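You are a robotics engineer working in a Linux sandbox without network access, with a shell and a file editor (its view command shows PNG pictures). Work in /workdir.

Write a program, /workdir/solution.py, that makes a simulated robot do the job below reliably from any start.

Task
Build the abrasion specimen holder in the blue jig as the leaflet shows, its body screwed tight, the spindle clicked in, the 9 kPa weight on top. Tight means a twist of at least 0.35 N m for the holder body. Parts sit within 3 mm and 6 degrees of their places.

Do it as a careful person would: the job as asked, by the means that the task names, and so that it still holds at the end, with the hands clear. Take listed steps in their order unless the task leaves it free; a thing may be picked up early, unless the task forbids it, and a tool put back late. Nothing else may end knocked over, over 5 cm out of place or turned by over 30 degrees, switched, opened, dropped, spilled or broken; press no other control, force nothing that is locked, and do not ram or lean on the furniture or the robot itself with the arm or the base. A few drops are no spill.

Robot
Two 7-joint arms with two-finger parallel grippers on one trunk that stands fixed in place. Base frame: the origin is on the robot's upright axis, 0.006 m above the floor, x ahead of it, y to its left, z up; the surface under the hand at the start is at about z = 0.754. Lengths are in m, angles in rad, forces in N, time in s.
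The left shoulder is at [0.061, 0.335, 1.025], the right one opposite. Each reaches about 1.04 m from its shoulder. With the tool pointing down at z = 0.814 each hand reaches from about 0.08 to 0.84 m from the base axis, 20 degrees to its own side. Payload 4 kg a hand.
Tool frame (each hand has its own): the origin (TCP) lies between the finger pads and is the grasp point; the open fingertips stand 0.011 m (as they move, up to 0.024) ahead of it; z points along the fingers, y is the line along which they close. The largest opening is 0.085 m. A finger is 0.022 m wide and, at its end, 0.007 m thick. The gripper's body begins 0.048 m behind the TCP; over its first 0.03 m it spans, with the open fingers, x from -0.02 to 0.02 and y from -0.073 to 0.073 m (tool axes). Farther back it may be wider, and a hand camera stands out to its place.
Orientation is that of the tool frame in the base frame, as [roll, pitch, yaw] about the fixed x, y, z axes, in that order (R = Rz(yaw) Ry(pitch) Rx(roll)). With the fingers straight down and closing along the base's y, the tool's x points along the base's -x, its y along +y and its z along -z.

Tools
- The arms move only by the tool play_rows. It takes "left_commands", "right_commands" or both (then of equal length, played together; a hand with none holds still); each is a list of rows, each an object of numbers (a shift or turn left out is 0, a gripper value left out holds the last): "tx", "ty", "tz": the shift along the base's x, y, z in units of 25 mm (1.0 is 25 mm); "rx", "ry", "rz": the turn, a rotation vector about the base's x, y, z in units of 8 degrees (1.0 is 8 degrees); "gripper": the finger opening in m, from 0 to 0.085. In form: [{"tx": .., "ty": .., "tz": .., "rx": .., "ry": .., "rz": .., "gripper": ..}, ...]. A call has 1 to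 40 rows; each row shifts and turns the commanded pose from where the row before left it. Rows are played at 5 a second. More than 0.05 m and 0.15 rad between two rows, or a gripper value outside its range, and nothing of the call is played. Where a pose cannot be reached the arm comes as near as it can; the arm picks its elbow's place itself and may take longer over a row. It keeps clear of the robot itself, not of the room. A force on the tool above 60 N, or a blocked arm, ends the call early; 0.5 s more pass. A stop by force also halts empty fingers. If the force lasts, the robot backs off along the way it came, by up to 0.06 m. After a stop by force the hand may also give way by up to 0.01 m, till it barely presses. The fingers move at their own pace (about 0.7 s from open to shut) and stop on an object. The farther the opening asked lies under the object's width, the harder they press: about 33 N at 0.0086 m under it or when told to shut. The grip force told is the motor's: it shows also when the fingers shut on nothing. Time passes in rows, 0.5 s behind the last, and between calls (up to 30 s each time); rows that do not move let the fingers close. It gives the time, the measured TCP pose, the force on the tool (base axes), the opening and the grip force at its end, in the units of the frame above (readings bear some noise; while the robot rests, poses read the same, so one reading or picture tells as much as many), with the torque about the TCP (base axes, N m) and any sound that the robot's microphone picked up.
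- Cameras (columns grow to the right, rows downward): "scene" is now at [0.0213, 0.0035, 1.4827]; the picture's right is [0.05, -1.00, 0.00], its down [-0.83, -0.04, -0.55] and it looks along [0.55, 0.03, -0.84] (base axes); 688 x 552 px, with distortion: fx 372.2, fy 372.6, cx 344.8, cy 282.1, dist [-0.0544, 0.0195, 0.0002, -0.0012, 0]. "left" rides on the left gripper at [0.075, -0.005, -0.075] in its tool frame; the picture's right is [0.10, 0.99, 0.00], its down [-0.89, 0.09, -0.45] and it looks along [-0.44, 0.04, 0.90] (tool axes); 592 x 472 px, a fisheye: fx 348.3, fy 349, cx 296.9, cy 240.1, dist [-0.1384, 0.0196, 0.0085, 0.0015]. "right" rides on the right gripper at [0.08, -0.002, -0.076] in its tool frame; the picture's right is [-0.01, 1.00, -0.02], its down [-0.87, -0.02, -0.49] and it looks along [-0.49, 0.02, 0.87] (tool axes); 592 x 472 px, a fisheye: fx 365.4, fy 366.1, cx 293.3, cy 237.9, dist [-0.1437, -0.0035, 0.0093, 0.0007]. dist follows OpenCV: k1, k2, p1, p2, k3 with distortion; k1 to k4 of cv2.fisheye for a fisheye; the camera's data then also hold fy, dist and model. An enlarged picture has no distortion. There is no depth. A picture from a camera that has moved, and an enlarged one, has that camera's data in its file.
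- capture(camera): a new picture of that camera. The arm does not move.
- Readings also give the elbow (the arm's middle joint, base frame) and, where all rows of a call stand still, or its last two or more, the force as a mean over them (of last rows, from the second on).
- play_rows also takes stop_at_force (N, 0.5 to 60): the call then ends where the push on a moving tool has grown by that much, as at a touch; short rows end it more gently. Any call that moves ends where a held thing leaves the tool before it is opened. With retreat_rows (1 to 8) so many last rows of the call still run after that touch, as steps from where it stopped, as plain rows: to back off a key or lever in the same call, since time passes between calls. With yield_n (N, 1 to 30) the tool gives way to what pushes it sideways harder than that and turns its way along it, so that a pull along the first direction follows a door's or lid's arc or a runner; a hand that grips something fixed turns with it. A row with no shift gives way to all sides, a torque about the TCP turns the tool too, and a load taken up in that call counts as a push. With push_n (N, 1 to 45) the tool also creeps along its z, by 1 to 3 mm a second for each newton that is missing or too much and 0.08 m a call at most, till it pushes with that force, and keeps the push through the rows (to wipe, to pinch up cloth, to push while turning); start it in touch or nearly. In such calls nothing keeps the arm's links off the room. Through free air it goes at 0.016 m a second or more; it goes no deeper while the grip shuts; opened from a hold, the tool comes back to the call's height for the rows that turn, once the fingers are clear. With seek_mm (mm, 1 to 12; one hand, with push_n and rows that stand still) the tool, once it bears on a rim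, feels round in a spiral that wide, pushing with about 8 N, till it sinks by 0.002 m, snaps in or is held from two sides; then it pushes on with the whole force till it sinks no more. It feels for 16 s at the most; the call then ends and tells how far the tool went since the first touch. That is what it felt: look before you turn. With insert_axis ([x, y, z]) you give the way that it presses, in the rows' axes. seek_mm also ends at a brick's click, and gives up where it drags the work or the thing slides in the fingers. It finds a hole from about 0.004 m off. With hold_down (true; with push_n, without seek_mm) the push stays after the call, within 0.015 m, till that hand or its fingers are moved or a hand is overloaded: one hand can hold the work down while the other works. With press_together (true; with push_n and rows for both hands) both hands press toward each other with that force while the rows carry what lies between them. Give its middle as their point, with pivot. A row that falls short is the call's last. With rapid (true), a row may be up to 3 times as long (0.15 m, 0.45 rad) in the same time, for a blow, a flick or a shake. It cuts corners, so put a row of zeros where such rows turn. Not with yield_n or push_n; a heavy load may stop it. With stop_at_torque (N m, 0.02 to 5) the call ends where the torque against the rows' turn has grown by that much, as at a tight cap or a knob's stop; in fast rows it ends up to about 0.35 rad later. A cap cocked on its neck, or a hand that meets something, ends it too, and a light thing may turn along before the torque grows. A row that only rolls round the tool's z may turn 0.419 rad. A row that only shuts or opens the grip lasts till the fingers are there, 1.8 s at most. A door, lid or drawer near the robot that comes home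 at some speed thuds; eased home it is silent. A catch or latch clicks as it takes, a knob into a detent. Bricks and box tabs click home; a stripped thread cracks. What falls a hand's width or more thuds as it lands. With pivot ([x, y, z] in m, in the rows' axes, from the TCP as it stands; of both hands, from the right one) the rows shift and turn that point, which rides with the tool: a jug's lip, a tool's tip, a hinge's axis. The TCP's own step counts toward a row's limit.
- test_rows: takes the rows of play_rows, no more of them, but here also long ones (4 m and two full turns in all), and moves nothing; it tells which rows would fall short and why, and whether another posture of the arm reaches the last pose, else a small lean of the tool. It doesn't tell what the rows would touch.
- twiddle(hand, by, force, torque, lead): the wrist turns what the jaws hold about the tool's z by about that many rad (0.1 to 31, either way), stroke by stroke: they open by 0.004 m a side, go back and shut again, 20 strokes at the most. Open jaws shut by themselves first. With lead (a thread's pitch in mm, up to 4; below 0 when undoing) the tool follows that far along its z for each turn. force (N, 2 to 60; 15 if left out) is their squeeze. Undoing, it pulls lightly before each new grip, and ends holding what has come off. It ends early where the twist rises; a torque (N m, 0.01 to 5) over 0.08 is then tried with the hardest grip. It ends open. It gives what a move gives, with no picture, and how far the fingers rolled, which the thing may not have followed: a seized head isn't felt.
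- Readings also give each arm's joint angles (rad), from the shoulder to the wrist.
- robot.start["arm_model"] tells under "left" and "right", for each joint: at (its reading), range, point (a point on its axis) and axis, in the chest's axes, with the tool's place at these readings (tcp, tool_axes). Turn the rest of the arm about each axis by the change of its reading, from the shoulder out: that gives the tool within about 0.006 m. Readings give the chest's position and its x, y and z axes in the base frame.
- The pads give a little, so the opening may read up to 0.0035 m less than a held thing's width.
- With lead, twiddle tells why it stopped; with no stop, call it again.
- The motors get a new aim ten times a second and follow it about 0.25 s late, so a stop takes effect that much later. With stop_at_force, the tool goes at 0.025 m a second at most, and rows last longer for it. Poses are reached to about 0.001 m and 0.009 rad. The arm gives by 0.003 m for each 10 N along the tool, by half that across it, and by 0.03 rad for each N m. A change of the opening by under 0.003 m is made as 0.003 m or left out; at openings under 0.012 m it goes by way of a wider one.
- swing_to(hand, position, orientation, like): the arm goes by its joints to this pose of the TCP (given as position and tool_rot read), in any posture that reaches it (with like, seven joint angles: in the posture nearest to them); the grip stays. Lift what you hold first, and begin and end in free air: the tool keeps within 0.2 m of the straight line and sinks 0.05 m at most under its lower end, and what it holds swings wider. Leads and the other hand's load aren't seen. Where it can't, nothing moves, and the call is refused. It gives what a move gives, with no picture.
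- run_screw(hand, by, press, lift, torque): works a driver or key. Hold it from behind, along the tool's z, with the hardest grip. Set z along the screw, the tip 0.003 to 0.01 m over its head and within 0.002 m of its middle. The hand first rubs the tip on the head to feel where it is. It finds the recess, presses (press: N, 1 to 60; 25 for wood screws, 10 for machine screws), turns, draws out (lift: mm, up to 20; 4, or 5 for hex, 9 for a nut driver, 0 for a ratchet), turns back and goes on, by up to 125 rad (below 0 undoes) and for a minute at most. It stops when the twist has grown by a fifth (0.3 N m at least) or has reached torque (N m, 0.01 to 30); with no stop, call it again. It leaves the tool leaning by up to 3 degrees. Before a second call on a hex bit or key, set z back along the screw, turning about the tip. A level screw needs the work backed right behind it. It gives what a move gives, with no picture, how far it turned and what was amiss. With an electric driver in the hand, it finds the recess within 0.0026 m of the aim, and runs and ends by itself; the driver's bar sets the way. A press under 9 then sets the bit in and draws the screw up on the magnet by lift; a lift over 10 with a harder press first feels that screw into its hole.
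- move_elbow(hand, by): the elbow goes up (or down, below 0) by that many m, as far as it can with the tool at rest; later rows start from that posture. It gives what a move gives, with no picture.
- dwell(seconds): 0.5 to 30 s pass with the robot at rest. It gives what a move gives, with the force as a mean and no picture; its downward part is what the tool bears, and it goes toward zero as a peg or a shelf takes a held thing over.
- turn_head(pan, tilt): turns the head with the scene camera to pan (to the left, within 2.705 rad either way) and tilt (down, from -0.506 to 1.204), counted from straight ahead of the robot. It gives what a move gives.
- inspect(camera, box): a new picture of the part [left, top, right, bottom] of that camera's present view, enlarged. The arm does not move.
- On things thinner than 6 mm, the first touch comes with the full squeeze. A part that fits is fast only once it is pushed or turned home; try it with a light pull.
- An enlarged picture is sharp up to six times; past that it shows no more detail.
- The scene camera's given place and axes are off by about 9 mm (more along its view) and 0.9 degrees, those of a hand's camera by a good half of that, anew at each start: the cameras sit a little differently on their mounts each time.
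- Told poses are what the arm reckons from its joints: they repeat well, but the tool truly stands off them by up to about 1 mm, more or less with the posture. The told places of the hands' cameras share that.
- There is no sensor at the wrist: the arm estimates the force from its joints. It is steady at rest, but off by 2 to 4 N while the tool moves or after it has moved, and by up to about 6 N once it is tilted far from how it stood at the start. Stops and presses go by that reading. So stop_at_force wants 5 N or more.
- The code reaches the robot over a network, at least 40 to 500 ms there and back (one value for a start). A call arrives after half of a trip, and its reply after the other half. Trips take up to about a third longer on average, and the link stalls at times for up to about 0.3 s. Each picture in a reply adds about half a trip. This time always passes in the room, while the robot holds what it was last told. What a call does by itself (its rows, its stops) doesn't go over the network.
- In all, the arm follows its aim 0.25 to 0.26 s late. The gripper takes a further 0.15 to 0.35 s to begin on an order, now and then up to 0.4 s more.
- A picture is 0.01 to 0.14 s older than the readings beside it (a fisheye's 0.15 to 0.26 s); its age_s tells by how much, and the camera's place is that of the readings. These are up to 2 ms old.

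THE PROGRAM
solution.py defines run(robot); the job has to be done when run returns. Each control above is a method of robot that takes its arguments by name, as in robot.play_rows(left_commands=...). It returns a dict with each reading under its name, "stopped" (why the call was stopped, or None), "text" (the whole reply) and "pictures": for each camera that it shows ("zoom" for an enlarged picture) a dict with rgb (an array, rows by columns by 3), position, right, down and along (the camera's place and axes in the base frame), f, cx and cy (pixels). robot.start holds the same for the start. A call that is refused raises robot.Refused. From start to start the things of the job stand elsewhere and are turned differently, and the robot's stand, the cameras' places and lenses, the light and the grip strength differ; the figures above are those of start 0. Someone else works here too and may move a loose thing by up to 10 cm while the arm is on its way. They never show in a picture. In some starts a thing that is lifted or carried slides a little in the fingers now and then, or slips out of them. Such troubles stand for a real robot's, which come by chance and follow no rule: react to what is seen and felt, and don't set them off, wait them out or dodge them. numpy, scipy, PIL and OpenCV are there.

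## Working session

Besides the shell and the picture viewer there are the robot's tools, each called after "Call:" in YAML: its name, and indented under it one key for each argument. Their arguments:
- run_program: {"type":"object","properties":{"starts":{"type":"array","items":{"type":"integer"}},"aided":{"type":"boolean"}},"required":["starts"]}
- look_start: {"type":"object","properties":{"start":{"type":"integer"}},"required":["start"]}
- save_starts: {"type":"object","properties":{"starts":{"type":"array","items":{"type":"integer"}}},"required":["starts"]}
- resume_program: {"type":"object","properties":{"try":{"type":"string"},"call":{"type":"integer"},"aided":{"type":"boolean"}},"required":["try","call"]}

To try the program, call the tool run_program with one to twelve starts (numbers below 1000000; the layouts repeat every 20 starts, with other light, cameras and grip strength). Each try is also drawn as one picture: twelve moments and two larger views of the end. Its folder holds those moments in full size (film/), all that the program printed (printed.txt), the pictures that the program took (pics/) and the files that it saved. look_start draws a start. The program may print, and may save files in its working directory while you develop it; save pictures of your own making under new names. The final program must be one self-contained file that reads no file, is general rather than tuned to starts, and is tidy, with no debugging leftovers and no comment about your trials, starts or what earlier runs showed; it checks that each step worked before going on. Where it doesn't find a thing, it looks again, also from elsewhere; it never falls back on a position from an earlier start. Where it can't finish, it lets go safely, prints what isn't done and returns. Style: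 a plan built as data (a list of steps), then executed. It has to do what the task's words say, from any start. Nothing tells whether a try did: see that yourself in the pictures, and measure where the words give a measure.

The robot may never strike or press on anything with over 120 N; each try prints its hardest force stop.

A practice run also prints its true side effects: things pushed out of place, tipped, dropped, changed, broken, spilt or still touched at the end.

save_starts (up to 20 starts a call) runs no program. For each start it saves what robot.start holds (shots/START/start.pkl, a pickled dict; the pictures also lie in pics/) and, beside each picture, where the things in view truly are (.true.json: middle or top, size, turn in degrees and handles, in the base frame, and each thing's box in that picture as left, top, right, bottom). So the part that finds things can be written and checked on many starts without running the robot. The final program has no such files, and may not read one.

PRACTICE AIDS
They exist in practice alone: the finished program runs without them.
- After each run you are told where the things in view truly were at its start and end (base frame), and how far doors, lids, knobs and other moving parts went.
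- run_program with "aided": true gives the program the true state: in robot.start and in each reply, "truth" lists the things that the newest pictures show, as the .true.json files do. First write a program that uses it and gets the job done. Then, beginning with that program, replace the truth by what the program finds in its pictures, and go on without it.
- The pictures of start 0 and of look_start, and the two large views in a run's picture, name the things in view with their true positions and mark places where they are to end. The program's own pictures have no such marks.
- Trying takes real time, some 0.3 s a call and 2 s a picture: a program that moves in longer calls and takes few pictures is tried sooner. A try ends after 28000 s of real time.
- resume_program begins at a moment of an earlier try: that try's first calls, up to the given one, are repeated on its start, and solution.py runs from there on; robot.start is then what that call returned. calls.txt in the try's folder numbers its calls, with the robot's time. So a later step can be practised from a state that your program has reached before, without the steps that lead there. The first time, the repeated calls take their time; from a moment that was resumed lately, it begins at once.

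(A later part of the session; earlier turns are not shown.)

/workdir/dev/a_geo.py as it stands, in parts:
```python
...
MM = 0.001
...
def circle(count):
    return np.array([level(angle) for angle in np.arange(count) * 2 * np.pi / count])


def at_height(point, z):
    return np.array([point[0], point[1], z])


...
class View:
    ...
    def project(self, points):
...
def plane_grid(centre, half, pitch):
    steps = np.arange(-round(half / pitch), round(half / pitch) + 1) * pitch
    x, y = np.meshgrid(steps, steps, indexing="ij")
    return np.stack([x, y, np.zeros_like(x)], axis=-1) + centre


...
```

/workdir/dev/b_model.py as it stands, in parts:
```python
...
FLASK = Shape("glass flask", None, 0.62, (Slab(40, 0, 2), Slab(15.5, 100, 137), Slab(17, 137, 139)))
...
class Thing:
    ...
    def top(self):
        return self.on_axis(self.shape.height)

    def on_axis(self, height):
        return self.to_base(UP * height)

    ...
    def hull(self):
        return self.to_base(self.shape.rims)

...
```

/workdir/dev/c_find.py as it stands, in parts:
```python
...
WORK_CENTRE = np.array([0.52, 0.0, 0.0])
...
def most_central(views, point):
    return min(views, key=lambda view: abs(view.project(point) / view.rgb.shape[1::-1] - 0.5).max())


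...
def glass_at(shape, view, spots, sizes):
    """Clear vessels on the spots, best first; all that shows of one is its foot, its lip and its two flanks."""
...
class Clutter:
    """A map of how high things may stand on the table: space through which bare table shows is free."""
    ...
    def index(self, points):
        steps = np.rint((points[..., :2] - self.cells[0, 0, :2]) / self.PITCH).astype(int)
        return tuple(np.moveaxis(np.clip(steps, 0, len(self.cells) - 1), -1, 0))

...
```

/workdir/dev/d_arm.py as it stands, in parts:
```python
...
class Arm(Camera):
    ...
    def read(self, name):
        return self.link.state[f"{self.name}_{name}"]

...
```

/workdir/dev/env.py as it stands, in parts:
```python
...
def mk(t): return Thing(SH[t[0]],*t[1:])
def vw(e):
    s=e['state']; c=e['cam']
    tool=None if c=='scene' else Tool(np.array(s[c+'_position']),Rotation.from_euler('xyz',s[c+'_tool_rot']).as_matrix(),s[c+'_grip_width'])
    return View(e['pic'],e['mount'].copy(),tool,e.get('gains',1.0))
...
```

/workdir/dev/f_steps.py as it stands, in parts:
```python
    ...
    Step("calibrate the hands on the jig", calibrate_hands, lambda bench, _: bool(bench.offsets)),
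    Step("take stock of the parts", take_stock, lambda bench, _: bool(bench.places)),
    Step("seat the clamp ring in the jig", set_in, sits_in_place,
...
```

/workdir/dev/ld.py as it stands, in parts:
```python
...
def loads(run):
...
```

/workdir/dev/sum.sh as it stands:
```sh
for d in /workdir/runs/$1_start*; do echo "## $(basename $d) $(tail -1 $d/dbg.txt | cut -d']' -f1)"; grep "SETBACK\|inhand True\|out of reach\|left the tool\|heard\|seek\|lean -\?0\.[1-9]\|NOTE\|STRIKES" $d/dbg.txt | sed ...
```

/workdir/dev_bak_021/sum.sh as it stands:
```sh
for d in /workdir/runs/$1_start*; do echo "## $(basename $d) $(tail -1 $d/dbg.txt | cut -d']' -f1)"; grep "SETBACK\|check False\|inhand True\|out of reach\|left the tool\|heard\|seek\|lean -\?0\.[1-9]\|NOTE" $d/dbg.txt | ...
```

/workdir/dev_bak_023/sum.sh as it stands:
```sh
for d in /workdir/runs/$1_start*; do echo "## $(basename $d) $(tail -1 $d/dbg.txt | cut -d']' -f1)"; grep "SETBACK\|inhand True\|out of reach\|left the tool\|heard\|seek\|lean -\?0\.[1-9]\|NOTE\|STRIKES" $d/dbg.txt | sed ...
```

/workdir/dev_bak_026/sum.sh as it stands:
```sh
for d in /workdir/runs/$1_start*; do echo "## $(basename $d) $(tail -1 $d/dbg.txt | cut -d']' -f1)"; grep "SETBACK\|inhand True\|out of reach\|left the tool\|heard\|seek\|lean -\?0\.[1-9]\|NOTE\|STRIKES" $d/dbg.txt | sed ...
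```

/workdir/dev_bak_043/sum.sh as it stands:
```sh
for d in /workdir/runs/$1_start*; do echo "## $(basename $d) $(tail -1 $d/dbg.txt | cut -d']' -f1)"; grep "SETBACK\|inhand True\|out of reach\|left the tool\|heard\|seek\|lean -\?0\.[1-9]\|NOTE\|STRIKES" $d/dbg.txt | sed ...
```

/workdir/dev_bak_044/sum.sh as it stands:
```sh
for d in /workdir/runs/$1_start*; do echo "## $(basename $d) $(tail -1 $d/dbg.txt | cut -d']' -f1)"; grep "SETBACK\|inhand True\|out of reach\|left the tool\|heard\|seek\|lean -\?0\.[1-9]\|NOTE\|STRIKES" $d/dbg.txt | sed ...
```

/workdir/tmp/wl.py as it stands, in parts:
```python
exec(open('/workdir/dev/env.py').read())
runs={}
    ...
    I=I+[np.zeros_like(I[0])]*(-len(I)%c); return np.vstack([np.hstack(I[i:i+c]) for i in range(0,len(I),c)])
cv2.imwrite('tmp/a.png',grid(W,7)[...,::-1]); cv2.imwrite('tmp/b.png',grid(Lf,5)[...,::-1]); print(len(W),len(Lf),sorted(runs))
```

```bash
cd /workdir && cat > tmp/gl6.py <<'EOF'
exec(open('/workdir/dev/env.py').read())
import sys
run=sys.argv[1]; P=np.array([float(sys.argv[2]),float(sys.argv[3]),0])
L=loads(run); st=[e for e in L if e.get('tag')=='state' and e['says'].startswith('take stock')][0]; n0=st['n']
V=[vw(e) for e in L if 'pic' in e and e['kind']!='zoom' and e['n']>n0][:3]
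for v in V: v.gains=1.0
tiles=[vw(e) for e in L if e.get('kind')=='zoom' and e['cam']=='scene' and e['n']>n0][:6]
jig=mk(st['bench']['jig']); table=jig.on_axis(-10)[2]; C=Clutter(V,jig,table); P[2]=table
print('top',C.top[C.index(P)],'h',C.heights[C.index(P)]-table)
spots=plane_grid(at_height(WORK_CENTRE,table),0.55,0.004).reshape(-1,3)
spots=spots[(C.top&(C.heights<table+0.17))[C.index(spots)]&(spots[:,0]>0.2)]
G=glass_at(FLASK,V[0],spots,np.arange(0.92,1.13,0.04))
print([(round(g.match,2),np.round(g.foot[:2],2).tolist()) for g in G[:10]])
g=glass_at(FLASK,V[0],plane_grid(P,0.02,0.002).reshape(-1,3),np.arange(0.92,1.13,0.04))[0]; print(g.match,g.foot,g.wide)
z=most_central(tiles,g.middle); t=glass_at(FLASK,z,plane_grid(P,0.015,MM).reshape(-1,3),np.arange(0.9,1.15,0.01))[0]; print(t.match,t.foot,t.wide)
im=z.rgb.copy()
for p in z.project(t.hull())[::3]: cv2.circle(im,tuple(int(x) for x in p),1,(255,0,0),-1)
cv2.imwrite('tmp/a.png',im[...,::-1])
EOF
python tmp/gl6.py 046_start83 0.671 -0.357; grep -o '"name": "conical flask"[^}]*' shots/7/pics/*.true.json | cut -c1-200
```

```text
top True h 0.30000000000000004
[(np.float64(0.24), [0.65, -0.34]), (np.float64(0.24), [0.43, -0.26]), (np.float64(0.23), [0.74, -0.38]), (np.float64(0.21), [0.44, -0.16]), (np.float64(0.21), [0.36, 0.43]), (np.float64(0.19), [0.5, -0.26]), (np.float64(0.19), [0.42, 0.49]), (np.float64(0.19), [0.56, 0.33]), (np.float64(0.19), [0.57, 0.42]), (np.float64(0.19), [0.57, 0.33])]
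0.5301230196643224 [ 0.671  -0.361   0.6937] 1.0
0.7875394916074355 [ 0.669  -0.357   0.6937] 1.0
shots/7/pics/000_left.true.json:"name": "conical flask", "centre": [0.884, 0.45, 0.745], "size": [0.078, 0.078, 0.135], "yaw": 114.0, "tilt": 0, "foot_top_z": [0.677, 0.813], "box": [337, 361, 414, 45
shots/7/pics/000_right.true.json:"name": "conical flask", "centre": [0.884, 0.45, 0.745], "size": [0.078, 0.078, 0.135], "yaw": 114.0, "tilt": 0, "foot_top_z": [0.677, 0.813], "box": [498, 305, 551, 3
shots/7/pics/000_scene.true.json:"name": "conical flask", "centre": [0.884, 0.45, 0.745], "size": [0.078, 0.078, 0.135], "yaw": 114.0, "tilt": 0, "foot_top_z": [0.677, 0.813], "box": [262, 173, 284, 2
```

View /workdir/tmp/a.png

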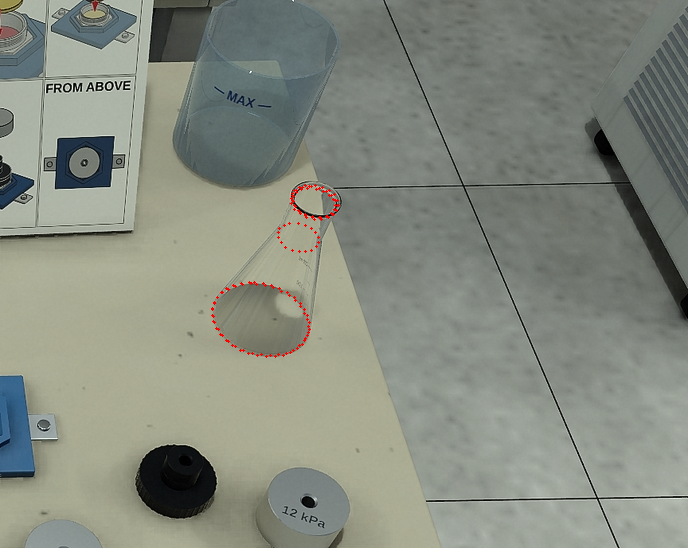

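Call:
run_program:
  starts: [105,108,109,112,113,114,117,119,1204,3310,5515,7700]

```text
start 105: the program ran to its end; ended at 609 s after 426 calls; force stops 0; side effects: none; picture: runs/047_start105/film.png
truly, at the start (base frame, m): clamp ring middle [0.412, 0.021, 0.73], turned -14.0 degrees; cloth specimen middle [0.668, 0.043, 0.745], turned -97.0 degrees; foam disc middle [0.676, 0.102, 0.746], turned -97.0 degrees; brass insert middle [0.379, -0.082, 0.734], turned 108.0 degrees; thin loading weight middle [0.626, -0.262, 0.732], turned -102.0 degrees; holder body middle [0.646, -0.081, 0.74], turned -16.0 degrees; holder spindle middle [0.64, -0.012, 0.78], turned -80.0 degrees; label middle [0.573, 0.348, 0.794], turned -96.0 degrees; disc stand middle [0.67, 0.054, 0.736], turned -97.0 degrees; thick loading weight middle [0.448, -0.335, 0.737], turned -44.0 degrees; label feeder middle [0.614, 0.344, 0.758], turned -96.0 degrees; leaflet middle [0.835, -0.168, 0.849], turned -101.0 degrees; steel wash pot middle [0.878, 0.205, 0.779], turned -52.0 degrees; blue mailer right lid wing middle [0.621, 0.459, 0.723], turned to 0.0 degrees (shut 90.0, open 0.0)
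truly, at the end (base frame, m): clamp ring middle [0.556, -0.114, 0.739], turned -38.0 degrees; thin loading weight middle [0.556, -0.114, 0.839], turned -91.0 degrees; holder body middle [0.556, -0.114, 0.759], turned 3.0 degrees; holder spindle middle [0.556, -0.114, 0.812], turned -80.0 degrees; label middle [0.573, 0.348, 0.794], turned -96.0 degrees; thick loading weight middle [0.448, -0.335, 0.737], turned -44.0 degrees; blue mailer right inner wall middle [0.452, 0.519, 0.723], turned to 0.0 degrees (shut 90.0, open 0.0); blue mailer right wall top middle [0.475, 0.54, 0.723], turned to 0.0 degrees (shut 90.0, open 0.0); blue mailer right outer wall middle [0.498, 0.562, 0.723], turned to -0.0 degrees (shut 90.0, open 0.0); blue mailer right front ear middle [0.45, 0.625, 0.723], turned to -0.0 degrees (shut 90.0, open 0.0); blue mailer right back ear middle [0.558, 0.511, 0.723], turned to 0.0 degrees (shut 90.0, open 0.0); label feeder middle [0.614, 0.344, 0.758], turned -96.0 degrees
truly, parts that move: blue mailer right lid wing turns from 90 (shut) to 0 (open) degrees: 0 at the start, 0 to 0 on the way, 0 at the end; blue mailer right inner wall turns from 90 (shut) to 0 (open) degrees: 0 at the start, 0 to 0 on the way, 0 at the end; blue mailer right wall top turns from 90 (shut) to 0 (open) degrees: 0 at the start, 0 to 0 on the way, 0 at the end; blue mailer right outer wall turns from 90 (shut) to 0 (open) degrees: -0 at the start, -0 to -0 on the way, -0 at the end; blue mailer right front ear turns from 90 (shut) to 0 (open) degrees: -0 at the start, -0 to -0 on the way, -0 at the end; blue mailer right back ear turns from 90 (shut) to 0 (open) degrees: 0 at the start, 0 to 0 on the way, 0 at the end; blue mailer tuck flap turns from 90 (shut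) to 0 (open) degrees: -0 at the start, -0 to -0 on the way, -0 at the end
While trying to lay the cloth specimen in the ring: the cloth specimen hung askew between the fingers.
The holder is built.

start 108: the program ran to its end; ended at 651 s after 421 calls; force stops 0; side effects: none; picture: runs/047_start108/film.png
truly, at the start (base frame, m): clamp ring middle [0.503, -0.249, 0.801], turned 51.0 degrees; cloth specimen middle [0.481, 0.074, 0.816], turned -133.0 degrees; foam disc middle [0.524, 0.12, 0.817], turned -133.0 degrees; brass insert middle [0.275, -0.328, 0.805], turned -91.0 degrees; thin loading weight middle [0.385, -0.227, 0.802], turned 133.0 degrees; holder body middle [0.34, 0.044, 0.811], turned 18.0 degrees; holder spindle middle [0.448, 0.038, 0.857], turned -133.0 degrees; lab bottle middle [0.438, -0.436, 0.866], turned 33.0 degrees; thick loading weight middle [0.355, -0.356, 0.807], turned -132.0 degrees; disc stand middle [0.489, 0.082, 0.807], turned -133.0 degrees; label middle [0.52, 0.395, 0.87], turned -99.0 degrees; leaflet middle [0.762, -0.114, 0.93], turned -109.0 degrees; label feeder middle [0.564, 0.388, 0.831], turned -99.0 degrees
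truly, at the end (base frame, m): clamp ring middle [0.47, -0.125, 0.81], turned 79.0 degrees; thin loading weight middle [0.47, -0.125, 0.913], turned 124.0 degrees; holder body middle [0.47, -0.125, 0.83], turned -174.0 degrees; holder spindle middle [0.47, -0.125, 0.885], turned -152.0 degrees; lab bottle middle [0.438, -0.436, 0.866], turned 33.0 degrees; label middle [0.52, 0.395, 0.87], turned -99.0 degrees; thick loading weight middle [0.355, -0.356, 0.807], turned -132.0 degrees; label feeder middle [0.564, 0.388, 0.831], turned -99.0 degrees; blue mailer right front ear middle [0.449, 0.618, 0.794], turned to -0.0 degrees (shut 90.0, open 0.0)
truly, parts that move: blue mailer right front ear turns from 90 (shut) to 0 (open) degrees: -0 at the start, -0 to -0 on the way, -0 at the end
While trying to set the brass insert on the foam: the brass insert is not where it was seen.
The holder is built.

start 109: the program ran to its end; ended at 633 s after 424 calls; force stops 0; side effects: none; picture: runs/047_start109/film.png
truly, at the start (base frame, m): clamp ring middle [0.375, 0.104, 0.726], turned 39.0 degrees; cloth specimen middle [0.563, -0.078, 0.74], turned -90.0 degrees; foam disc middle [0.563, -0.013, 0.741], turned -90.0 degrees; brass insert middle [0.321, -0.218, 0.73], turned 78.0 degrees; thin loading weight middle [0.35, -0.052, 0.728], turned -177.0 degrees; holder body middle [0.333, -0.133, 0.736], turned 48.0 degrees; holder spindle middle [0.544, -0.131, 0.774], turned -74.0 degrees; label middle [0.428, 0.305, 0.79], turned -92.0 degrees; label feeder middle [0.469, 0.304, 0.754], turned -92.0 degrees; steel wash pot middle [0.768, 0.143, 0.775], turned 31.0 degrees; disc stand middle [0.563, -0.066, 0.732], turned -90.0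 degrees; leaflet middle [0.743, -0.228, 0.845], turned -101.0 degrees; thick loading weight middle [0.342, -0.361, 0.733], turned -129.0 degrees; blue mailer right front ear middle [0.437, 0.45, 0.72], turned to -0.0 degrees (shut 90.0, open 0.0); blue mailer right inner wall middle [0.542, 0.468, 0.72], turned to 0.0 degrees (shut 90.0, open 0.0); blue mailer right wall top middle [0.517, 0.487, 0.72], turned to 0.0 degrees (shut 90.0, open 0.0)
truly, at the end (base frame, m): clamp ring middle [0.444, -0.143, 0.735], turned 26.0 degrees; thin loading weight middle [0.443, -0.144, 0.831], turned -167.0 degrees; holder body middle [0.444, -0.143, 0.754], turned -81.0 degrees; holder spindle middle [0.444, -0.143, 0.805], turned -75.0 degrees; label middle [0.428, 0.305, 0.79], turned -92.0 degrees; thick loading weight middle [0.342, -0.361, 0.733], turned -129.0 degrees; blue mailer front wall middle [0.351, 0.516, 0.72], turned to 0.0 degrees (shut 90.0, open 0.0); blue mailer right front ear middle [0.437, 0.45, 0.72], turned to -0.0 degrees (shut 90.0, open 0.0); label feeder middle [0.469, 0.304, 0.754], turned -92.0 degrees; blue mailer middle [0.4, 0.579, 0.72], turned -38.0 degrees; blue mailer right outer wall middle [0.493, 0.506, 0.72], turned to -0.0 degrees (shut 90.0, open 0.0); blue mailer right wall top middle [0.517, 0.487, 0.72], turned to 0.0 degrees (shut 90.0, open 0.0); blue mailer left front ear middle [0.266, 0.584, 0.72], turned to -0.0 degrees (shut 90.0, open 0.0); blue mailer right inner wall middle [0.542, 0.468, 0.72], turned to 0.0 degrees (shut 90.0, open 0.0); blue mailer left outer wall middle [0.307, 0.651, 0.72], turned to -0.0 degrees (shut 90.0, open 0.0); blue mailer back wall middle [0.449, 0.642, 0.72], turned to -0.0 degrees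 (shut 90.0, open 0.0)
truly, parts that move: blue mailer right front ear turns from 90 (shut) to 0 (open) degrees: -0 at the start, -0 to -0 on the way, -0 at the end; blue mailer right inner wall turns from 90 (shut) to 0 (open) degrees: 0 at the start, 0 to 0 on the way, 0 at the end; blue mailer right wall top turns from 90 (shut) to 0 (open) degrees: 0 at the start, 0 to 0 on the way, 0 at the end; blue mailer front wall turns from 90 (shut) to 0 (open) degrees: 0 at the start, 0 to 0 on the way, 0 at the end; blue mailer right outer wall turns from 90 (shut) to 0 (open) degrees: -0 at the start, -0 to -0 on the way, -0 at the end; blue mailer left front ear turns from 90 (shut) to 0 (open) degrees: -0 at the start, -0 to -0 on the way, -0 at the end; blue mailer left outer wall turns from 90 (shut) to 0 (open) degrees: -0 at the start, -0 to -0 on the way, -0 at the end; blue mailer back wall turns from 90 (shut) to 0 (open) degrees: -0 at the start, -0 to -0 on the way, -0 at the end
The holder is built.

start 112: the program ran to its end; ended at 889 s after 434 calls; force stops 0; side effects: none; picture: runs/047_start112/film.png
truly, at the start (base frame, m): clamp ring middle [0.492, 0.084, 0.729], turned -48.0 degrees; cloth specimen middle [0.689, 0.102, 0.743], turned -79.0 degrees; foam disc middle [0.677, 0.163, 0.743], turned -79.0 degrees; brass insert middle [0.423, -0.07, 0.732], turned -24.0 degrees; thin loading weight middle [0.468, -0.147, 0.73], turned 2.0 degrees; holder body middle [0.687, -0.052, 0.738], turned -148.0 degrees; holder spindle middle [0.699, 0.053, 0.78], turned -79.0 degrees; reagent jar middle [0.597, -0.212, 0.782], turned -119.0 degrees; label middle [0.672, 0.388, 0.791], turned -104.0 degrees; thick loading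 weight middle [0.476, -0.248, 0.735], turned -91.0 degrees; disc stand middle [0.687, 0.113, 0.734], turned -79.0 degrees; label feeder middle [0.711, 0.378, 0.756], turned -104.0 degrees; water head tank middle [0.836, 0.274, 0.782], turned 41.0 degrees; blue mailer right inner wall middle [0.669, 0.506, 0.722], turned to 0.0 degrees (shut 90.0, open 0.0); leaflet middle [0.842, -0.101, 0.845], turned -101.0 degrees
truly, at the end (base frame, m): clamp ring middle [0.592, -0.052, 0.737], turned -45.0 degrees; thin loading weight middle [0.592, -0.052, 0.831], turned 32.0 degrees; holder body middle [0.592, -0.052, 0.756], turned 76.0 degrees; holder spindle middle [0.592, -0.052, 0.806], turned -89.0 degrees
truly, parts that move: blue mailer right inner wall turns from 90 (shut) to 0 (open) degrees: 0 at the start, 0 to 0 on the way, 0 at the end; blue mailer right wall top turns from 90 (shut) to 0 (open) degrees: 0 at the start, 0 to 0 on the way, 0 at the end; blue mailer right outer wall turns from 90 (shut) to 0 (open) degrees: -0 at the start, -0 to -0 on the way, -0 at the end; blue mailer right back ear turns from 90 (shut) to 0 (open) degrees: 0 at the start, 0 to 0 on the way, 0 at the end
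The holder is built.

start 113: the program ran to its end; ended at 687 s after 430 calls; force stops 0; side effects: none; picture: runs/047_start113/film.png
truly, at the start (base frame, m): clamp ring middle [0.313, -0.12, 0.826], turned -163.0 degrees; cloth specimen middle [0.488, 0.091, 0.842], turned -119.0 degrees; foam disc middle [0.521, 0.151, 0.843], turned -119.0 degrees; brass insert middle [0.38, -0.146, 0.83], turned -176.0 degrees; thin loading weight middle [0.353, -0.025, 0.828], turned 107.0 degrees; holder body middle [0.435, -0.275, 0.837], turned -50.0 degrees; holder spindle middle [0.462, 0.044, 0.884], turned -119.0 degrees; disc stand middle [0.494, 0.102, 0.832], turned -119.0 degrees; label middle [0.584, 0.381, 0.895], turned -103.0 degrees; thick loading weight middle [0.359, -0.383, 0.833], turned -152.0 degrees; label feeder middle [0.627, 0.371, 0.856], turned -103.0 degrees; leaflet middle [0.734, -0.174, 0.954], turned -107.0 degrees
truly, at the end (base frame, m): clamp ring middle [0.497, -0.14, 0.836], turned -165.0 degrees; thin loading weight middle [0.498, -0.14, 0.941], turned 67.0 degrees; holder body middle [0.497, -0.14, 0.857], turned 61.0 degrees; holder spindle middle [0.497, -0.14, 0.912], turned -139.0 degrees; thick loading weight middle [0.359, -0.383, 0.833], turned -152.0 degrees; label middle [0.584, 0.381, 0.895], turned -103.0 degrees; blue mailer right inner wall middle [0.471, 0.553, 0.819], turned to 0.0 degrees (shut 90.0, open 0.0); blue mailer right wall top middle [0.497, 0.574, 0.819], turned to 0.0 degrees (shut 90.0, open 0.0); blue mailer right outer wall middle [0.523, 0.596, 0.819], turned to -0.0 degrees (shut 90.0, open 0.0); label feeder middle [0.627, 0.371, 0.856], turned -103.0 degrees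; blue mailer right back ear middle [0.584, 0.537, 0.819], turned to 0.0 degrees (shut 90.0, open 0.0); blue mailer right front ear middle [0.476, 0.667, 0.819], turned to -0.0 degrees (shut 90.0, open 0.0)
truly, parts that move: blue mailer right inner wall turns from 90 (shut) to 0 (open) degrees: 0 at the start, 0 to 0 on the way, 0 at the end; blue mailer right wall top turns from 90 (shut) to 0 (open) degrees: 0 at the start, 0 to 0 on the way, 0 at the end; blue mailer right outer wall turns from 90 (shut) to 0 (open) degrees: -0 at the start, -0 to -0 on the way, -0 at the end; blue mailer right back ear turns from 90 (shut) to 0 (open) degrees: 0 at the start, 0 to 0 on the way, 0 at the end; blue mailer right front ear turns from 90 (shut) to 0 (open) degrees: -0 at the start, -0 to -0 on the way, -0 at the end; blue mailer right lid wing turns from 90 (shut) to 0 (open) degrees: 0 at the start, 0 to 0 on the way, 0 at the end
While trying to seat the clamp ring in the jig: stopped in row 9 (right hand): the held thing left the tool; the commanded pose is now the measured one.
While trying to set the holder body on the ring: the holder body is not where it was seen.
The holder is built.

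start 114: the program ran to its end; ended at 685 s after 420 calls; force stops 0; side effects: none; picture: runs/047_start114/film.png
truly, at the start (base frame, m): clamp ring middle [0.447, -0.11, 0.701], turned 49.0 degrees; cloth specimen middle [0.621, -0.041, 0.716], turned -112.0 degrees; foam disc middle [0.644, 0.017, 0.717], turned -112.0 degrees; brass insert middle [0.399, -0.25, 0.705], turned -73.0 degrees; thin loading weight middle [0.514, -0.4, 0.703], turned 172.0 degrees; holder body middle [0.391, -0.369, 0.711], turned -141.0 degrees; holder spindle middle [0.603, -0.087, 0.757], turned -112.0 degrees; leaflet middle [0.737, -0.376, 0.818], turned -112.0 degrees; thick loading weight middle [0.403, -0.465, 0.708], turned -136.0 degrees; label middle [0.61, 0.26, 0.764], turned -103.0 degrees; disc stand middle [0.625, -0.031, 0.707], turned -112.0 degrees; label feeder middle [0.65, 0.25, 0.728], turned -103.0 degrees
truly, at the end (base frame, m): clamp ring middle [0.523, -0.234, 0.711], turned 15.0 degrees; thin loading weight middle [0.523, -0.234, 0.812], turned -168.0 degrees; holder body middle [0.523, -0.234, 0.731], turned 143.0 degrees; holder spindle middle [0.523, -0.234, 0.785], turned -121.0 degrees; thick loading weight middle [0.403, -0.465, 0.708], turned -136.0 degrees; blue mailer right front ear middle [0.547, 0.528, 0.694], turned to -0.0 degrees (shut 90.0, open 0.0); label middle [0.61, 0.26, 0.764], turned -103.0 degrees
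truly, parts that move: blue mailer right front ear turns from 90 (shut) to 0 (open) degrees: -0 at the start, -0 to -0 on the way, -0 at the end; blue mailer right inner wall turns from 90 (shut) to 0 (open) degrees: 0 at the start, 0 to 0 on the way, 0 at the end
While trying to lay the cloth specimen in the ring: the cloth specimen hung askew between the fingers.
The holder is built.

start 117: the program ran to its end; ended at 758 s after 405 calls; force stops 0; side effects: none; picture: runs/047_start117/film.png
truly, at the start (base frame, m): clamp ring middle [0.447, -0.01, 0.713], turned 11.0 degrees; cloth specimen middle [0.502, 0.118, 0.727], turned -81.0 degrees; foam disc middle [0.493, 0.179, 0.728], turned -81.0 degrees; brass insert middle [0.633, -0.077, 0.717], turned 71.0 degrees; thin loading weight middle [0.392, -0.269, 0.715], turned -179.0 degrees; holder body middle [0.612, -0.25, 0.722], turned 152.0 degrees; holder spindle middle [0.51, 0.07, 0.764], turned -81.0 degrees; thick loading weight middle [0.476, -0.261, 0.719], turned -137.0 degrees; label middle [0.56, 0.372, 0.775], turned -93.0 degrees; disc stand middle [0.501, 0.129, 0.719], turned -81.0 degrees; label feeder middle [0.6, 0.37, 0.74], turned -93.0 degrees; blue mailer right front ear middle [0.498, 0.496, 0.707], turned to -0.0 degrees (shut 90.0, open 0.0); blue mailer right inner wall middle [0.601, 0.489, 0.707], turned to 0.0 degrees (shut 90.0, open 0.0); leaflet middle [0.849, -0.075, 0.829], turned -85.0 degrees; blue mailer right wall top middle [0.583, 0.512, 0.707], turned to 0.0 degrees (shut 90.0, open 0.0); blue mailer right outer wall middle [0.564, 0.536, 0.707], turned to -0.0 degrees (shut 90.0, open 0.0)
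truly, at the end (base frame, m): clamp ring middle [0.569, -0.058, 0.722], turned 27.0 degrees; thin loading weight middle [0.569, -0.058, 0.815], turned -149.0 degrees; holder body middle [0.569, -0.058, 0.74], turned -38.0 degrees; holder spindle middle [0.569, -0.059, 0.79], turned -88.0 degrees; label middle [0.56, 0.372, 0.775], turned -93.0 degrees; blue mailer right front ear middle [0.498, 0.496, 0.707], turned to -0.0 degrees (shut 90.0, open 0.0); blue mailer front wall middle [0.432, 0.579, 0.707], turned to 0.0 degrees (shut 90.0, open 0.0)
truly, parts that move: blue mailer right front ear turns from 90 (shut) to 0 (open) degrees: -0 at the start, -0 to -0 on the way, -0 at the end; blue mailer right inner wall turns from 90 (shut) to 0 (open) degrees: 0 at the start, 0 to 0 on the way, 0 at the end; blue mailer right wall top turns from 90 (shut) to 0 (open) degrees: 0 at the start, 0 to 0 on the way, 0 at the end; blue mailer right outer wall turns from 90 (shut) to 0 (open) degrees: -0 at the start, -0 to -0 on the way, -0 at the end; blue mailer front wall turns from 90 (shut) to 0 (open) degrees: 0 at the start, 0 to 0 on the way, 0 at the end; blue mailer right back ear turns from 90 (shut) to 0 (open) degrees: 0 at the start, 0 to 0 on the way, 0 at the end
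While trying to set the holder body on the ring: the holder body is not where it was seen.
The holder is built.

start 119: the program ran to its end; ended at 639 s after 392 calls; force stops 0; side effects: none; picture: runs/047_start119/film.png
truly, at the start (base frame, m): clamp ring middle [0.743, 0.183, 0.737], turned -80.0 degrees; cloth specimen middle [0.561, 0.132, 0.755], turned -84.0 degrees; foam disc middle [0.554, 0.2, 0.756], turned -84.0 degrees; brass insert middle [0.451, 0.161, 0.742], turned 20.0 degrees; thin loading weight middle [0.503, -0.008, 0.739], turned -14.0 degrees; holder body middle [0.415, 0.001, 0.749], turned -116.0 degrees; holder spindle middle [0.567, 0.079, 0.801], turned -84.0 degrees; label middle [0.643, 0.489, 0.806], turned -99.0 degrees; steel wash pot middle [0.545, -0.248, 0.79], turned -152.0 degrees; disc stand middle [0.56, 0.145, 0.744], turned -84.0 degrees; label feeder middle [0.687, 0.482, 0.767], turned -99.0 degrees; thick loading weight middle [0.454, -0.303, 0.744], turned -113.0 degrees; lab bottle middle [0.899, 0.243, 0.802], turned 16.0 degrees
truly, at the end (base frame, m): clamp ring middle [0.586, -0.064, 0.748], turned -100.0 degrees; thin loading weight middle [0.585, -0.064, 0.865], turned -14.0 degrees; holder body middle [0.586, -0.064, 0.771], turned -10.0 degrees; holder spindle middle [0.586, -0.064, 0.833], turned -92.0 degrees; thick loading weight middle [0.454, -0.303, 0.744], turned -113.0 degrees; label middle [0.643, 0.489, 0.806], turned -99.0 degrees; steel wash pot middle [0.545, -0.248, 0.79], turned -152.0 degrees
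The holder is built.

start 1204: the program ran to its end; ended at 654 s after 439 calls; force stops 0; side effects: none; picture: runs/047_start1204/film.png
truly, at the start (base frame, m): clamp ring middle [0.652, -0.232, 0.765], turned 38.0 degrees; cloth specimen middle [0.575, 0.051, 0.781], turned -120.0 degrees; foam disc middle [0.608, 0.108, 0.782], turned -120.0 degrees; brass insert middle [0.787, -0.342, 0.769], turned -71.0 degrees; thin loading weight middle [0.656, 0.237, 0.767], turned 119.0 degrees; holder body middle [0.588, -0.081, 0.776], turned -41.0 degrees; holder spindle middle [0.549, 0.007, 0.824], turned -114.0 degrees; label middle [0.627, 0.382, 0.834], turned -84.0 degrees; thick loading weight middle [0.654, -0.383, 0.772], turned -106.0 degrees; disc stand middle [0.581, 0.062, 0.771], turned -120.0 degrees; label feeder middle [0.671, 0.387, 0.795], turned -84.0 degrees; blue mailer right inner wall middle [0.48, 0.527, 0.758], turned to 0.0 degrees (shut 90.0, open 0.0); leaflet middle [0.903, -0.022, 0.894], turned -99.0 degrees; blue mailer right wall top middle [0.487, 0.56, 0.758], turned to 0.0 degrees (shut 90.0, open 0.0)
truly, at the end (base frame, m): clamp ring middle [0.713, -0.124, 0.775], turned 95.0 degrees; thin loading weight middle [0.713, -0.124, 0.883], turned 120.0 degrees; holder body middle [0.713, -0.124, 0.796], turned 62.0 degrees; holder spindle middle [0.713, -0.124, 0.854], turned 149.0 degrees; blue mailer right inner wall middle [0.48, 0.527, 0.758], turned to 0.0 degrees (shut 90.0, open 0.0); label middle [0.627, 0.382, 0.834], turned -84.0 degrees; blue mailer right wall top middle [0.487, 0.56, 0.758], turned to 0.0 degrees (shut 90.0, open 0.0); blue mailer right front ear middle [0.411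, 0.619, 0.758], turned to -0.0 degrees (shut 90.0, open 0.0); blue mailer right outer wall middle [0.493, 0.594, 0.758], turned to -0.0 degrees (shut 90.0, open 0.0)
truly, parts that move: blue mailer right inner wall turns from 90 (shut) to 0 (open) degrees: 0 at the start, 0 to 0 on the way, 0 at the end; blue mailer right wall top turns from 90 (shut) to 0 (open) degrees: 0 at the start, 0 to 0 on the way, 0 at the end; blue mailer right front ear turns from 90 (shut) to 0 (open) degrees: -0 at the start, -0 to -0 on the way, -0 at the end; blue mailer right outer wall turns from 90 (shut) to 0 (open) degrees: -0 at the start, -0 to -0 on the way, -0 at the end; blue mailer right back ear turns from 90 (shut) to 0 (open) degrees: 0 at the start, 0 to 0 on the way, 0 at the end; blue mailer right lid wing turns from 90 (shut) to 0 (open) degrees: 0 at the start, 0 to 0 on the way, 0 at the end; blue mailer lid turns from 90 (shut) to 0 (open) degrees: -0 at the start, -0 to -0 on the way, -0 at the end; blue mailer back wall turns from 90 (shut) to 0 (open) degrees: -0 at the start, -0 to -0 on the way, -0 at the end
The holder is built.

start 3310: the program ran to its end; ended at 605 s after 394 calls; force stops 0; side effects: none; picture: runs/047_start3310/film.png
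truly, at the start (base frame, m): clamp ring middle [0.398, -0.009, 0.768], turned 168.0 degrees; cloth specimen middle [0.511, 0.237, 0.784], turned -88.0 degrees; foam disc middle [0.508, 0.303, 0.784], turned -88.0 degrees; brass insert middle [0.609, -0.184, 0.773], turned -96.0 degrees; thin loading weight middle [0.442, 0.364, 0.77], turned 66.0 degrees; holder body middle [0.557, 0.112, 0.779], turned -2.0 degrees; holder spindle middle [0.497, 0.173, 0.82], turned -29.0 degrees; label middle [0.476, 0.525, 0.832], turned -89.0 degrees; label feeder middle [0.517, 0.526, 0.796], turned -89.0 degrees; disc stand middle [0.51, 0.249, 0.774], turned -88.0 degrees; blue mailer right inner wall middle [0.537, 0.65, 0.761], turned to 0.0 degrees (shut 90.0, open 0.0); conical flask middle [0.746, 0.418, 0.83], turned 172.0 degrees; blue mailer right front ear middle [0.436, 0.684, 0.761], turned to -0.0 degrees (shut 90.0, open 0.0); blue mailer right wall top middle [0.525, 0.679, 0.761], turned to 0.0 degrees (shut 90.0, open 0.0); blue mailer right outer wall middle [0.512, 0.708, 0.761], turned to -0.0 degrees (shut 90.0, open 0.0); thick loading weight middle [0.433, -0.211, 0.776], turned -148.0 degrees
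truly, at the end (base frame, m): clamp ring middle [0.518, 0.028, 0.778], turned 151.0 degrees; thin loading weight middle [0.519, 0.027, 0.881], turned 28.0 degrees; holder body middle [0.518, 0.028, 0.798], turned -26.0 degrees; holder spindle middle [0.518, 0.028, 0.853], turned -39.0 degrees; label middle [0.476, 0.525, 0.832], turned -89.0 degrees; label feeder middle [0.517, 0.526, 0.796], turned -89.0 degrees
truly, parts that move: blue mailer right inner wall turns from 90 (shut) to 0 (open) degrees: 0 at the start, 0 to 0 on the way, 0 at the end; blue mailer right front ear turns from 90 (shut) to 0 (open) degrees: -0 at the start, -0 to -0 on the way, -0 at the end; blue mailer right wall top turns from 90 (shut) to 0 (open) degrees: 0 at the start, 0 to 0 on the way, 0 at the end; blue mailer right outer wall turns from 90 (shut) to 0 (open) degrees: -0 at the start, -0 to -0 on the way, -0 at the end; blue mailer right back ear turns from 90 (shut) to 0 (open) degrees: 0 at the start, 0 to 0 on the way, 0 at the end; blue mailer front wall turns from 90 (shut) to 0 (open) degrees: -0 at the start, -0 to -0 on the way, -0 at the end
The holder is built.

start 5515: the program ran to its end; ended at 921 s after 638 calls; force stops 0; side effects: none; picture: runs/047_start5515/film.png
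truly, at the start (base frame, m): clamp ring middle [0.639, -0.077, 0.725], turned -83.0 degrees; cloth specimen middle [0.527, 0.193, 0.739], turned -113.0 degrees; foam disc middle [0.551, 0.248, 0.74], turned -113.0 degrees; brass insert middle [0.425, 0.127, 0.729], turned 0.0 degrees; thin loading weight middle [0.613, -0.251, 0.726], turned 19.0 degrees; holder body middle [0.644, 0.037, 0.734], turned 90.0 degrees; holder spindle middle [0.509, 0.149, 0.777], turned -113.0 degrees; disc stand middle [0.532, 0.203, 0.73], turned -113.0 degrees; label middle [0.473, 0.461, 0.79], turned -84.0 degrees; thick loading weight middle [0.518, -0.293, 0.732], turned -57.0 degrees; label feeder middle [0.514, 0.466, 0.753], turned -84.0 degrees; leaflet middle [0.849, -0.016, 0.845], turned -96.0 degrees; conical flask middle [0.842, 0.372, 0.787], turned -124.0 degrees
truly, at the end (base frame, m): clamp ring middle [0.557, -0.04, 0.734], turned -85.0 degrees; thin loading weight middle [0.557, -0.041, 0.83], turned 113.0 degrees; holder body middle [0.557, -0.04, 0.753], turned 34.0 degrees; holder spindle middle [0.557, -0.04, 0.804], turned 41.0 degrees; label middle [0.473, 0.461, 0.79], turned -84.0 degrees; label feeder middle [0.514, 0.466, 0.753], turned -84.0 degrees; thick loading weight middle [0.518, -0.293, 0.732], turned -57.0 degrees; blue mailer right front ear middle [0.368, 0.653, 0.718], turned to -0.0 degrees (shut 90.0, open 0.0); blue mailer right inner wall middle [0.475, 0.642, 0.718], turned to 0.0 degrees (shut 90.0, open 0.0)
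truly, parts that move: blue mailer right front ear turns from 90 (shut) to 0 (open) degrees: -0 at the start, -0 to -0 on the way, -0 at the end; blue mailer right inner wall turns from 90 (shut) to 0 (open) degrees: 0 at the start, 0 to 0 on the way, 0 at the end; blue mailer right wall top turns from 90 (shut) to 0 (open) degrees: 0 at the start, 0 to 0 on the way, 0 at the end; blue mailer right outer wall turns from 90 (shut) to 0 (open) degrees: -0 at the start, -0 to -0 on the way, -0 at the end
While trying to set the holder body on the ring: the holder body is not where it was seen.
While trying to stand the spindle in the body: stopped in row 6 (left hand): the held thing left the tool; the commanded pose is now the measured one.
While trying to put the 9 kPa weight on the spindle: stopped in row 7 (right hand): the held thing left the tool; the commanded pose is now the measured one.
While trying to put the 9 kPa weight on the spindle: stopped in row 7 (right hand): the held thing left the tool; the commanded pose is now the measured one.
The holder is built.

start 7700: the program ran to its end; ended at 676 s after 451 calls; force stops 0; side effects: none; picture: runs/047_start7700/film.png
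truly, at the start (base frame, m): clamp ring middle [0.434, 0.087, 0.763], turned 32.0 degrees; cloth specimen middle [0.583, 0.218, 0.78], turned -99.0 degrees; foam disc middle [0.594, 0.284, 0.781], turned -99.0 degrees; brass insert middle [0.384, 0.18, 0.768], turned -34.0 degrees; thin loading weight middle [0.607, -0.146, 0.765], turned -100.0 degrees; holder body middle [0.513, -0.147, 0.775], turned -165.0 degrees; holder spindle middle [0.575, 0.165, 0.824], turned -99.0 degrees; disc stand middle [0.585, 0.23, 0.77], turned -99.0 degrees; small spray bottle middle [0.674, 0.444, 0.874], turned 84.0 degrees; thick loading weight middle [0.537, -0.243, 0.77], turned -66.0 degrees; label middle [0.444, 0.554, 0.834], turned -80.0 degrees; label feeder middle [0.489, 0.562, 0.794], turned -80.0 degrees
truly, at the end (base frame, m): clamp ring middle [0.568, 0.036, 0.774], turned -20.0 degrees; thin loading weight middle [0.568, 0.036, 0.884], turned -86.0 degrees; holder body middle [0.568, 0.036, 0.795], turned -67.0 degrees; holder spindle middle [0.568, 0.036, 0.854], turned -108.0 degrees; label middle [0.444, 0.554, 0.834], turned -80.0 degrees; label feeder middle [0.489, 0.562, 0.794], turned -80.0 degrees; small spray bottle middle [0.674, 0.444, 0.874], turned 84.0 degrees
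truly, parts that move: blue mailer right lid wing turns from 90 (shut) to 0 (open) degrees: 0 at the start, 0 to 0 on the way, 0 at the end
While trying to put the 9 kPa weight on the spindle: stopped in row 7 (right hand): the held thing left the tool; the commanded pose is now the measured one.
While trying to put the 9 kPa weight on the spindle: the 9 kPa weight is not where it was seen.
The holder is built.
```

```bash
cd /workdir; sh dev/sum.sh 047 22 150 | grep -v "heard.*snap\|NOTE glass\|grasp "
```

```text
## 047_start105 [423 t602 c55 r875
[162 t213] SETBACK the cloth hung askew  [lay_in, fetch]
## 047_start108 [418 t644 c55 r939
[212 t307] SETBACK the insert is not where it was seen [set_in, fetch, measure]
[255 t370] inhand True insert m0.75 at [ 225.8 -369.1  810.6] tilt 0.4 w0.985 t0.973 held [ 4.38 -0.68 41.31] near 0.66 wide 0.75 open 0.0137 38.7
[271 t396]   call {} [right hand out of reach, approached as far as the arm can: row 5 (row 5: joint 6 at its end (1 is at the shoulder); short by 0.0
## 047_start109 [421 t627 c49 r910
## 047_start112 [431 t877 c48 r1057
## 047_start113 [427 t681 c56 r885
[127 t194]   call {} [stopped in row 9 (right hand): the held thing left the tool]
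[127 t194] SETBACK stopped in row 9 (right hand): the held thing left the tool; the commanded pose is now the measured one [set_in, lower, line_up, tr
[250 t379] SETBACK the body is not where it was seen [set_in, fetch, measure]
## 047_start114 [417 t678 c44 r886
[131 t197] SETBACK the cloth hung askew  [lay_in, fetch]
## 047_start117 [402 t749 c52 r961
[246 t433] SETBACK the body is not where it was seen [set_in, fetch, measure]
## 047_start119 [389 t631 c54 r904
## 047_start1204 [436 t645 c45 r971
[376 t547] inhand True spindle m0.47 at [548.3   2.7 784.3] tilt 2.7 w1.028 t1.013 held [ 16.62  -0.49 106.37] near 0.38 wide 0.47 open 0.0079 32.6
[379 t556] inhand True spindle m0.74 at [ 716.5 -124.2  825.3] tilt 2.9 w1.028 t1.013 held [ 13.47  -0.45 118.51] near 0.48 wide 0.74 open 0.0079 32.9
## 047_start3310 [391 t598 c51 r873
[384 t583] inhand True 9 kPa weight m0.79 at [518.   27.7 917.3] tilt 0.1 w1.039 t0.977 held [-0.11 -0.02 27.27] near 0.26 wide 0.79 open 0.0583 33.6
## 047_start5515 [635 t911 c133 r1249
[123 t165] inhand True ring m0.84 at [555.2 -40.3 746.9] tilt 0.1 w0.950 t0.890 held [-0.27 -0.22 33.24] near 0.48 wide 0.84 open 0.042 27.2
[249 t326] SETBACK the body is not where it was seen [set_in, fetch, measure]
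[394 t542]   call {} [stopped in row 6 (left hand): the held thing left the tool]
[394 t542] SETBACK stopped in row 6 (left hand): the held thing left the tool; the commanded pose is now the measured one [set_in, lower, line_up, tra
[445 t565] NOTE spot [526.   156.   715.59]
[450 t583] NOTE spot [496.    30.   715.59]
[454 t602] NOTE spot [574.   192.   715.59]
[520 t741] inhand True spindle m0.73 at [556.6 -42.1 791.4] tilt 6.3 w0.935 t0.901 held [47.57 -0.04 77.43] near 0.62 wide 0.73 open 0.0073 31.8
[560 t803]   call {} [heard: thud, stopped in row 7 (right hand): the held thing left the tool]
[560 t803] SETBACK stopped in row 7 (right hand): the held thing left the tool; the commanded pose is now the measured one [set_in, lower, line_up, tr
[561 t804]   call {} [stopped in row 1 (right hand): the held thing left the tool]
[593 t847]   call {} [stopped in row 7 (right hand): the held thing left the tool]
[593 t847] SETBACK stopped in row 7 (right hand): the held thing left the tool; the commanded pose is now the measured one [set_in, fetch, move]
## 047_start7700 [448 t668 c52 r885
[378 t553]   call {} [stopped in row 7 (right hand): the held thing left the tool]
[378 t553] SETBACK stopped in row 7 (right hand): the held thing left the tool; the commanded pose is now the measured one [set_in, fetch, move]
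[400 t594] SETBACK the 9 kPa weight is not where it was seen [set_in, fetch, measure]
```

View /workdir/runs/047_start5515/film.png

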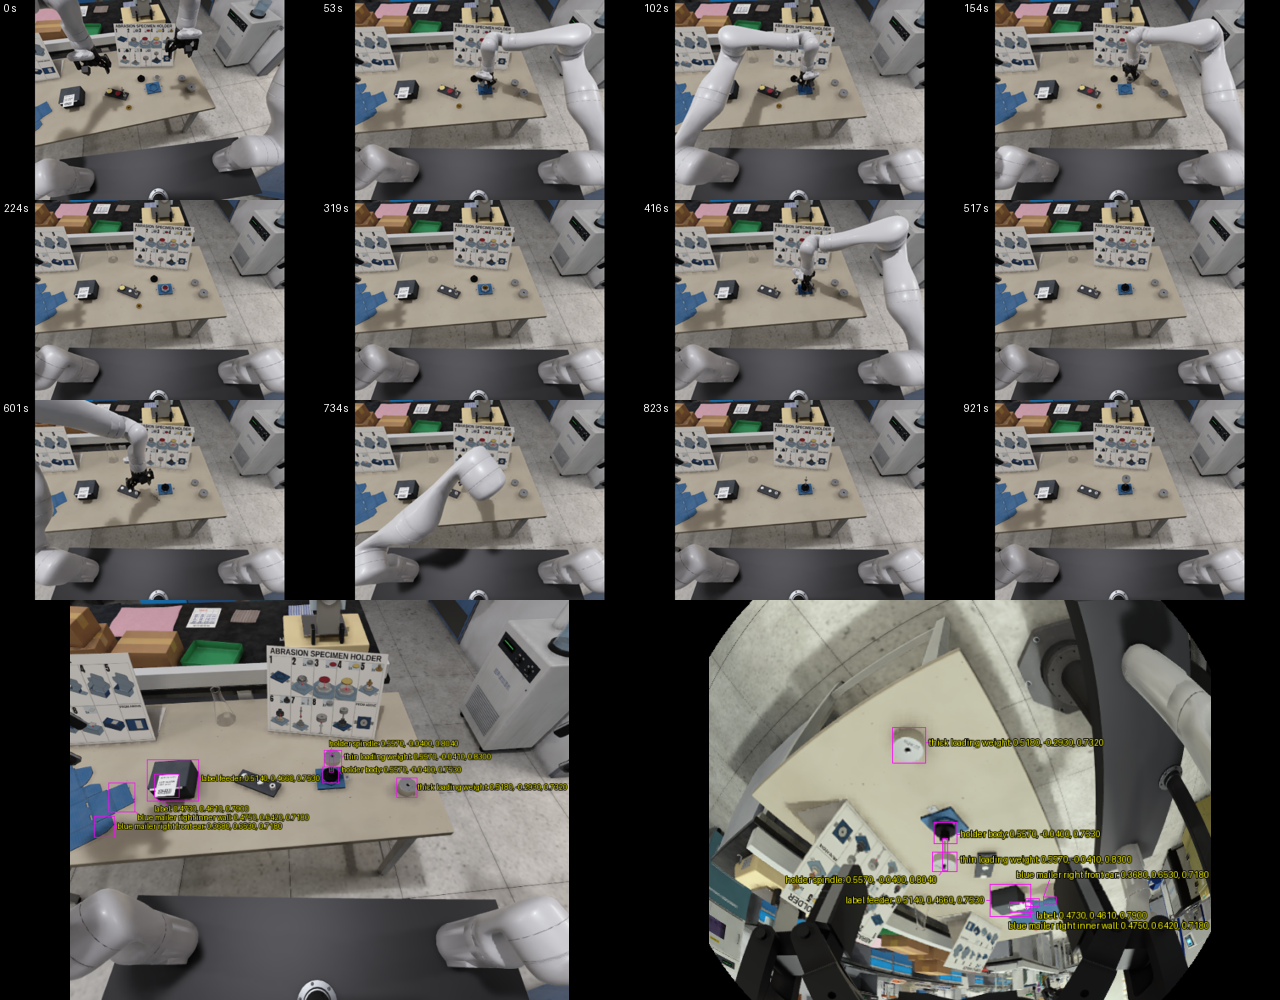

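```bash
cd /workdir; cp -r dev dev_bak_047; for d in runs/04[67]_start*; do echo -n "${d##*start}: "; grep "\] spin" $d/dbg.txt | tail -3 | sed 's/.*spin //' | awk '{printf "%s %s %.2f | ", $1,$2,$3}'; grep "lowered" $d/dbg.txt | sed 's/.*lowered \[//; s/\].*//' | awk '{printf "%.1f ", $3}'; echo; done; grep -n "== stand the spindle" runs/047_start119/dbg.txt runs/047_start109/dbg.txt
```

```text
80: -4.5 (True, -3.39 | -1.0 (True, -0.14 | -0.5 (True, -0.02 | 0.2 0.3 -0.2 0.5 1.3 
81: -5.2 (True, -1.87 | -1.0 (True, -0.14 | -0.5 (True, -0.20 | 0.5 1.2 0.4 1.5 
82: -5.2 (True, -2.05 | -1.0 (True, -0.30 | -0.5 (True, -0.04 | 0.1 0.4 0.1 0.3 2.7 
83: -5.2 (True, -1.70 | -1.0 (True, -0.35 | -0.5 (True, -0.01 | 0.3 0.3 1.0 0.5 0.6 
84: -1.2000000000000002 (True, -1.14 | -1.0 (True, -0.20 | -0.5 (True, -0.02 | -0.0 0.5 1.2 0.7 -0.2 
86: -4.9 (True, -3.04 | -1.0 (True, -0.44 | -0.5 (True, -0.02 | -0.0 0.3 1.0 0.3 0.5 
87: -5.2 (True, -2.63 | -1.0 (True, -0.46 | -0.5 (True, -0.01 | 0.1 1.4 -0.4 0.5 0.7 
90: -4.4 (True, -1.79 | -1.0 (True, -0.32 | -0.5 (True, -0.01 | 0.3 0.4 0.7 0.5 -0.5 
91: -2.8000000000000003 (True, -0.50 | -1.0 (True, -0.17 | -0.5 (True, -0.16 | -0.3 -1.6 0.2 0.2 -1.2 
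95: -4.3 (True, -1.69 | -1.0 (True, -0.29 | -0.5 (True, -0.03 | -0.1 0.9 0.1 0.5 -0.2 
96: -2.0 (True, -0.30 | -1.0 (True, -0.23 | -0.5 (True, -0.01 | 0.1 0.4 0.7 -0.0 0.4 
98: -5.2 (True, -0.78 | -1.0 (True, -0.86 | -0.5 (True, -0.01 | 0.1 0.6 0.9 0.6 0.4 
105: -5.1000000000000005 (True, -3.51 | -1.0 (True, -0.28 | -0.5 (True, -0.29 | 0.1 0.3 0.4 0.2 0.5 
108: -5.2 (True, -0.69 | -1.0 (True, -0.74 | -0.5 (True, -0.07 | 0.2 -0.7 0.2 0.2 -0.8 
109: -1.9000000000000001 (True, -0.48 | -1.0 (True, -0.11 | -0.5 (True, -0.12 | 0.0 0.5 0.8 0.1 -0.1 
112: -2.4000000000000004 (True, -1.73 | -1.0 (True, -0.11 | -0.5 (True, -0.01 | 0.1 0.1 0.5 0.5 -1.1 
113: -3.4000000000000004 (True, -3.19 | -1.0 (True, -0.15 | -0.5 (True, -0.16 | 0.4 0.1 -0.1 0.3 
114: -5.0 (True, -4.99 | -1.0 (True, -0.35 | -0.5 (True, -0.02 | 0.1 0.7 0.9 0.5 0.4 
117: -5.2 (True, -1.06 | -1.0 (True, -0.20 | -0.5 (True, -0.02 | -0.0 0.5 -0.4 0.7 0.8 
119: -5.2 (True, -2.16 | -1.0 (True, -0.19 | -0.5 (True, -0.11 | 0.8 0.6 1.7 0.4 -0.1 
1204: -1.2000000000000002 (True, -1.17 | -1.0 (True, -0.47 | -0.5 (True, -0.03 | -0.1 0.4 1.2 0.2 -1.4 
3310: -5.1000000000000005 (True, -3.84 | -1.0 (True, -0.30 | -0.5 (True, -0.10 | 0.3 0.6 0.5 0.3 -0.2 
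5515: -2.0 (True, -0.78 | -1.0 (True, -0.30 | -0.5 (True, -0.03 | -0.3 0.5 0.4 2.0 -0.6 
7700: -4.3 (True, -4.27 | -1.0 (True, -0.04 | -0.5 (True, -0.02 | 0.2 0.6 -0.3 0.6 1.8 
runs/047_start119/dbg.txt:108:[311 t498 c48 r748] == stand the spindle in the body
runs/047_start109/dbg.txt:113:[344 t511 c43 r772] == stand the spindle in the body
```

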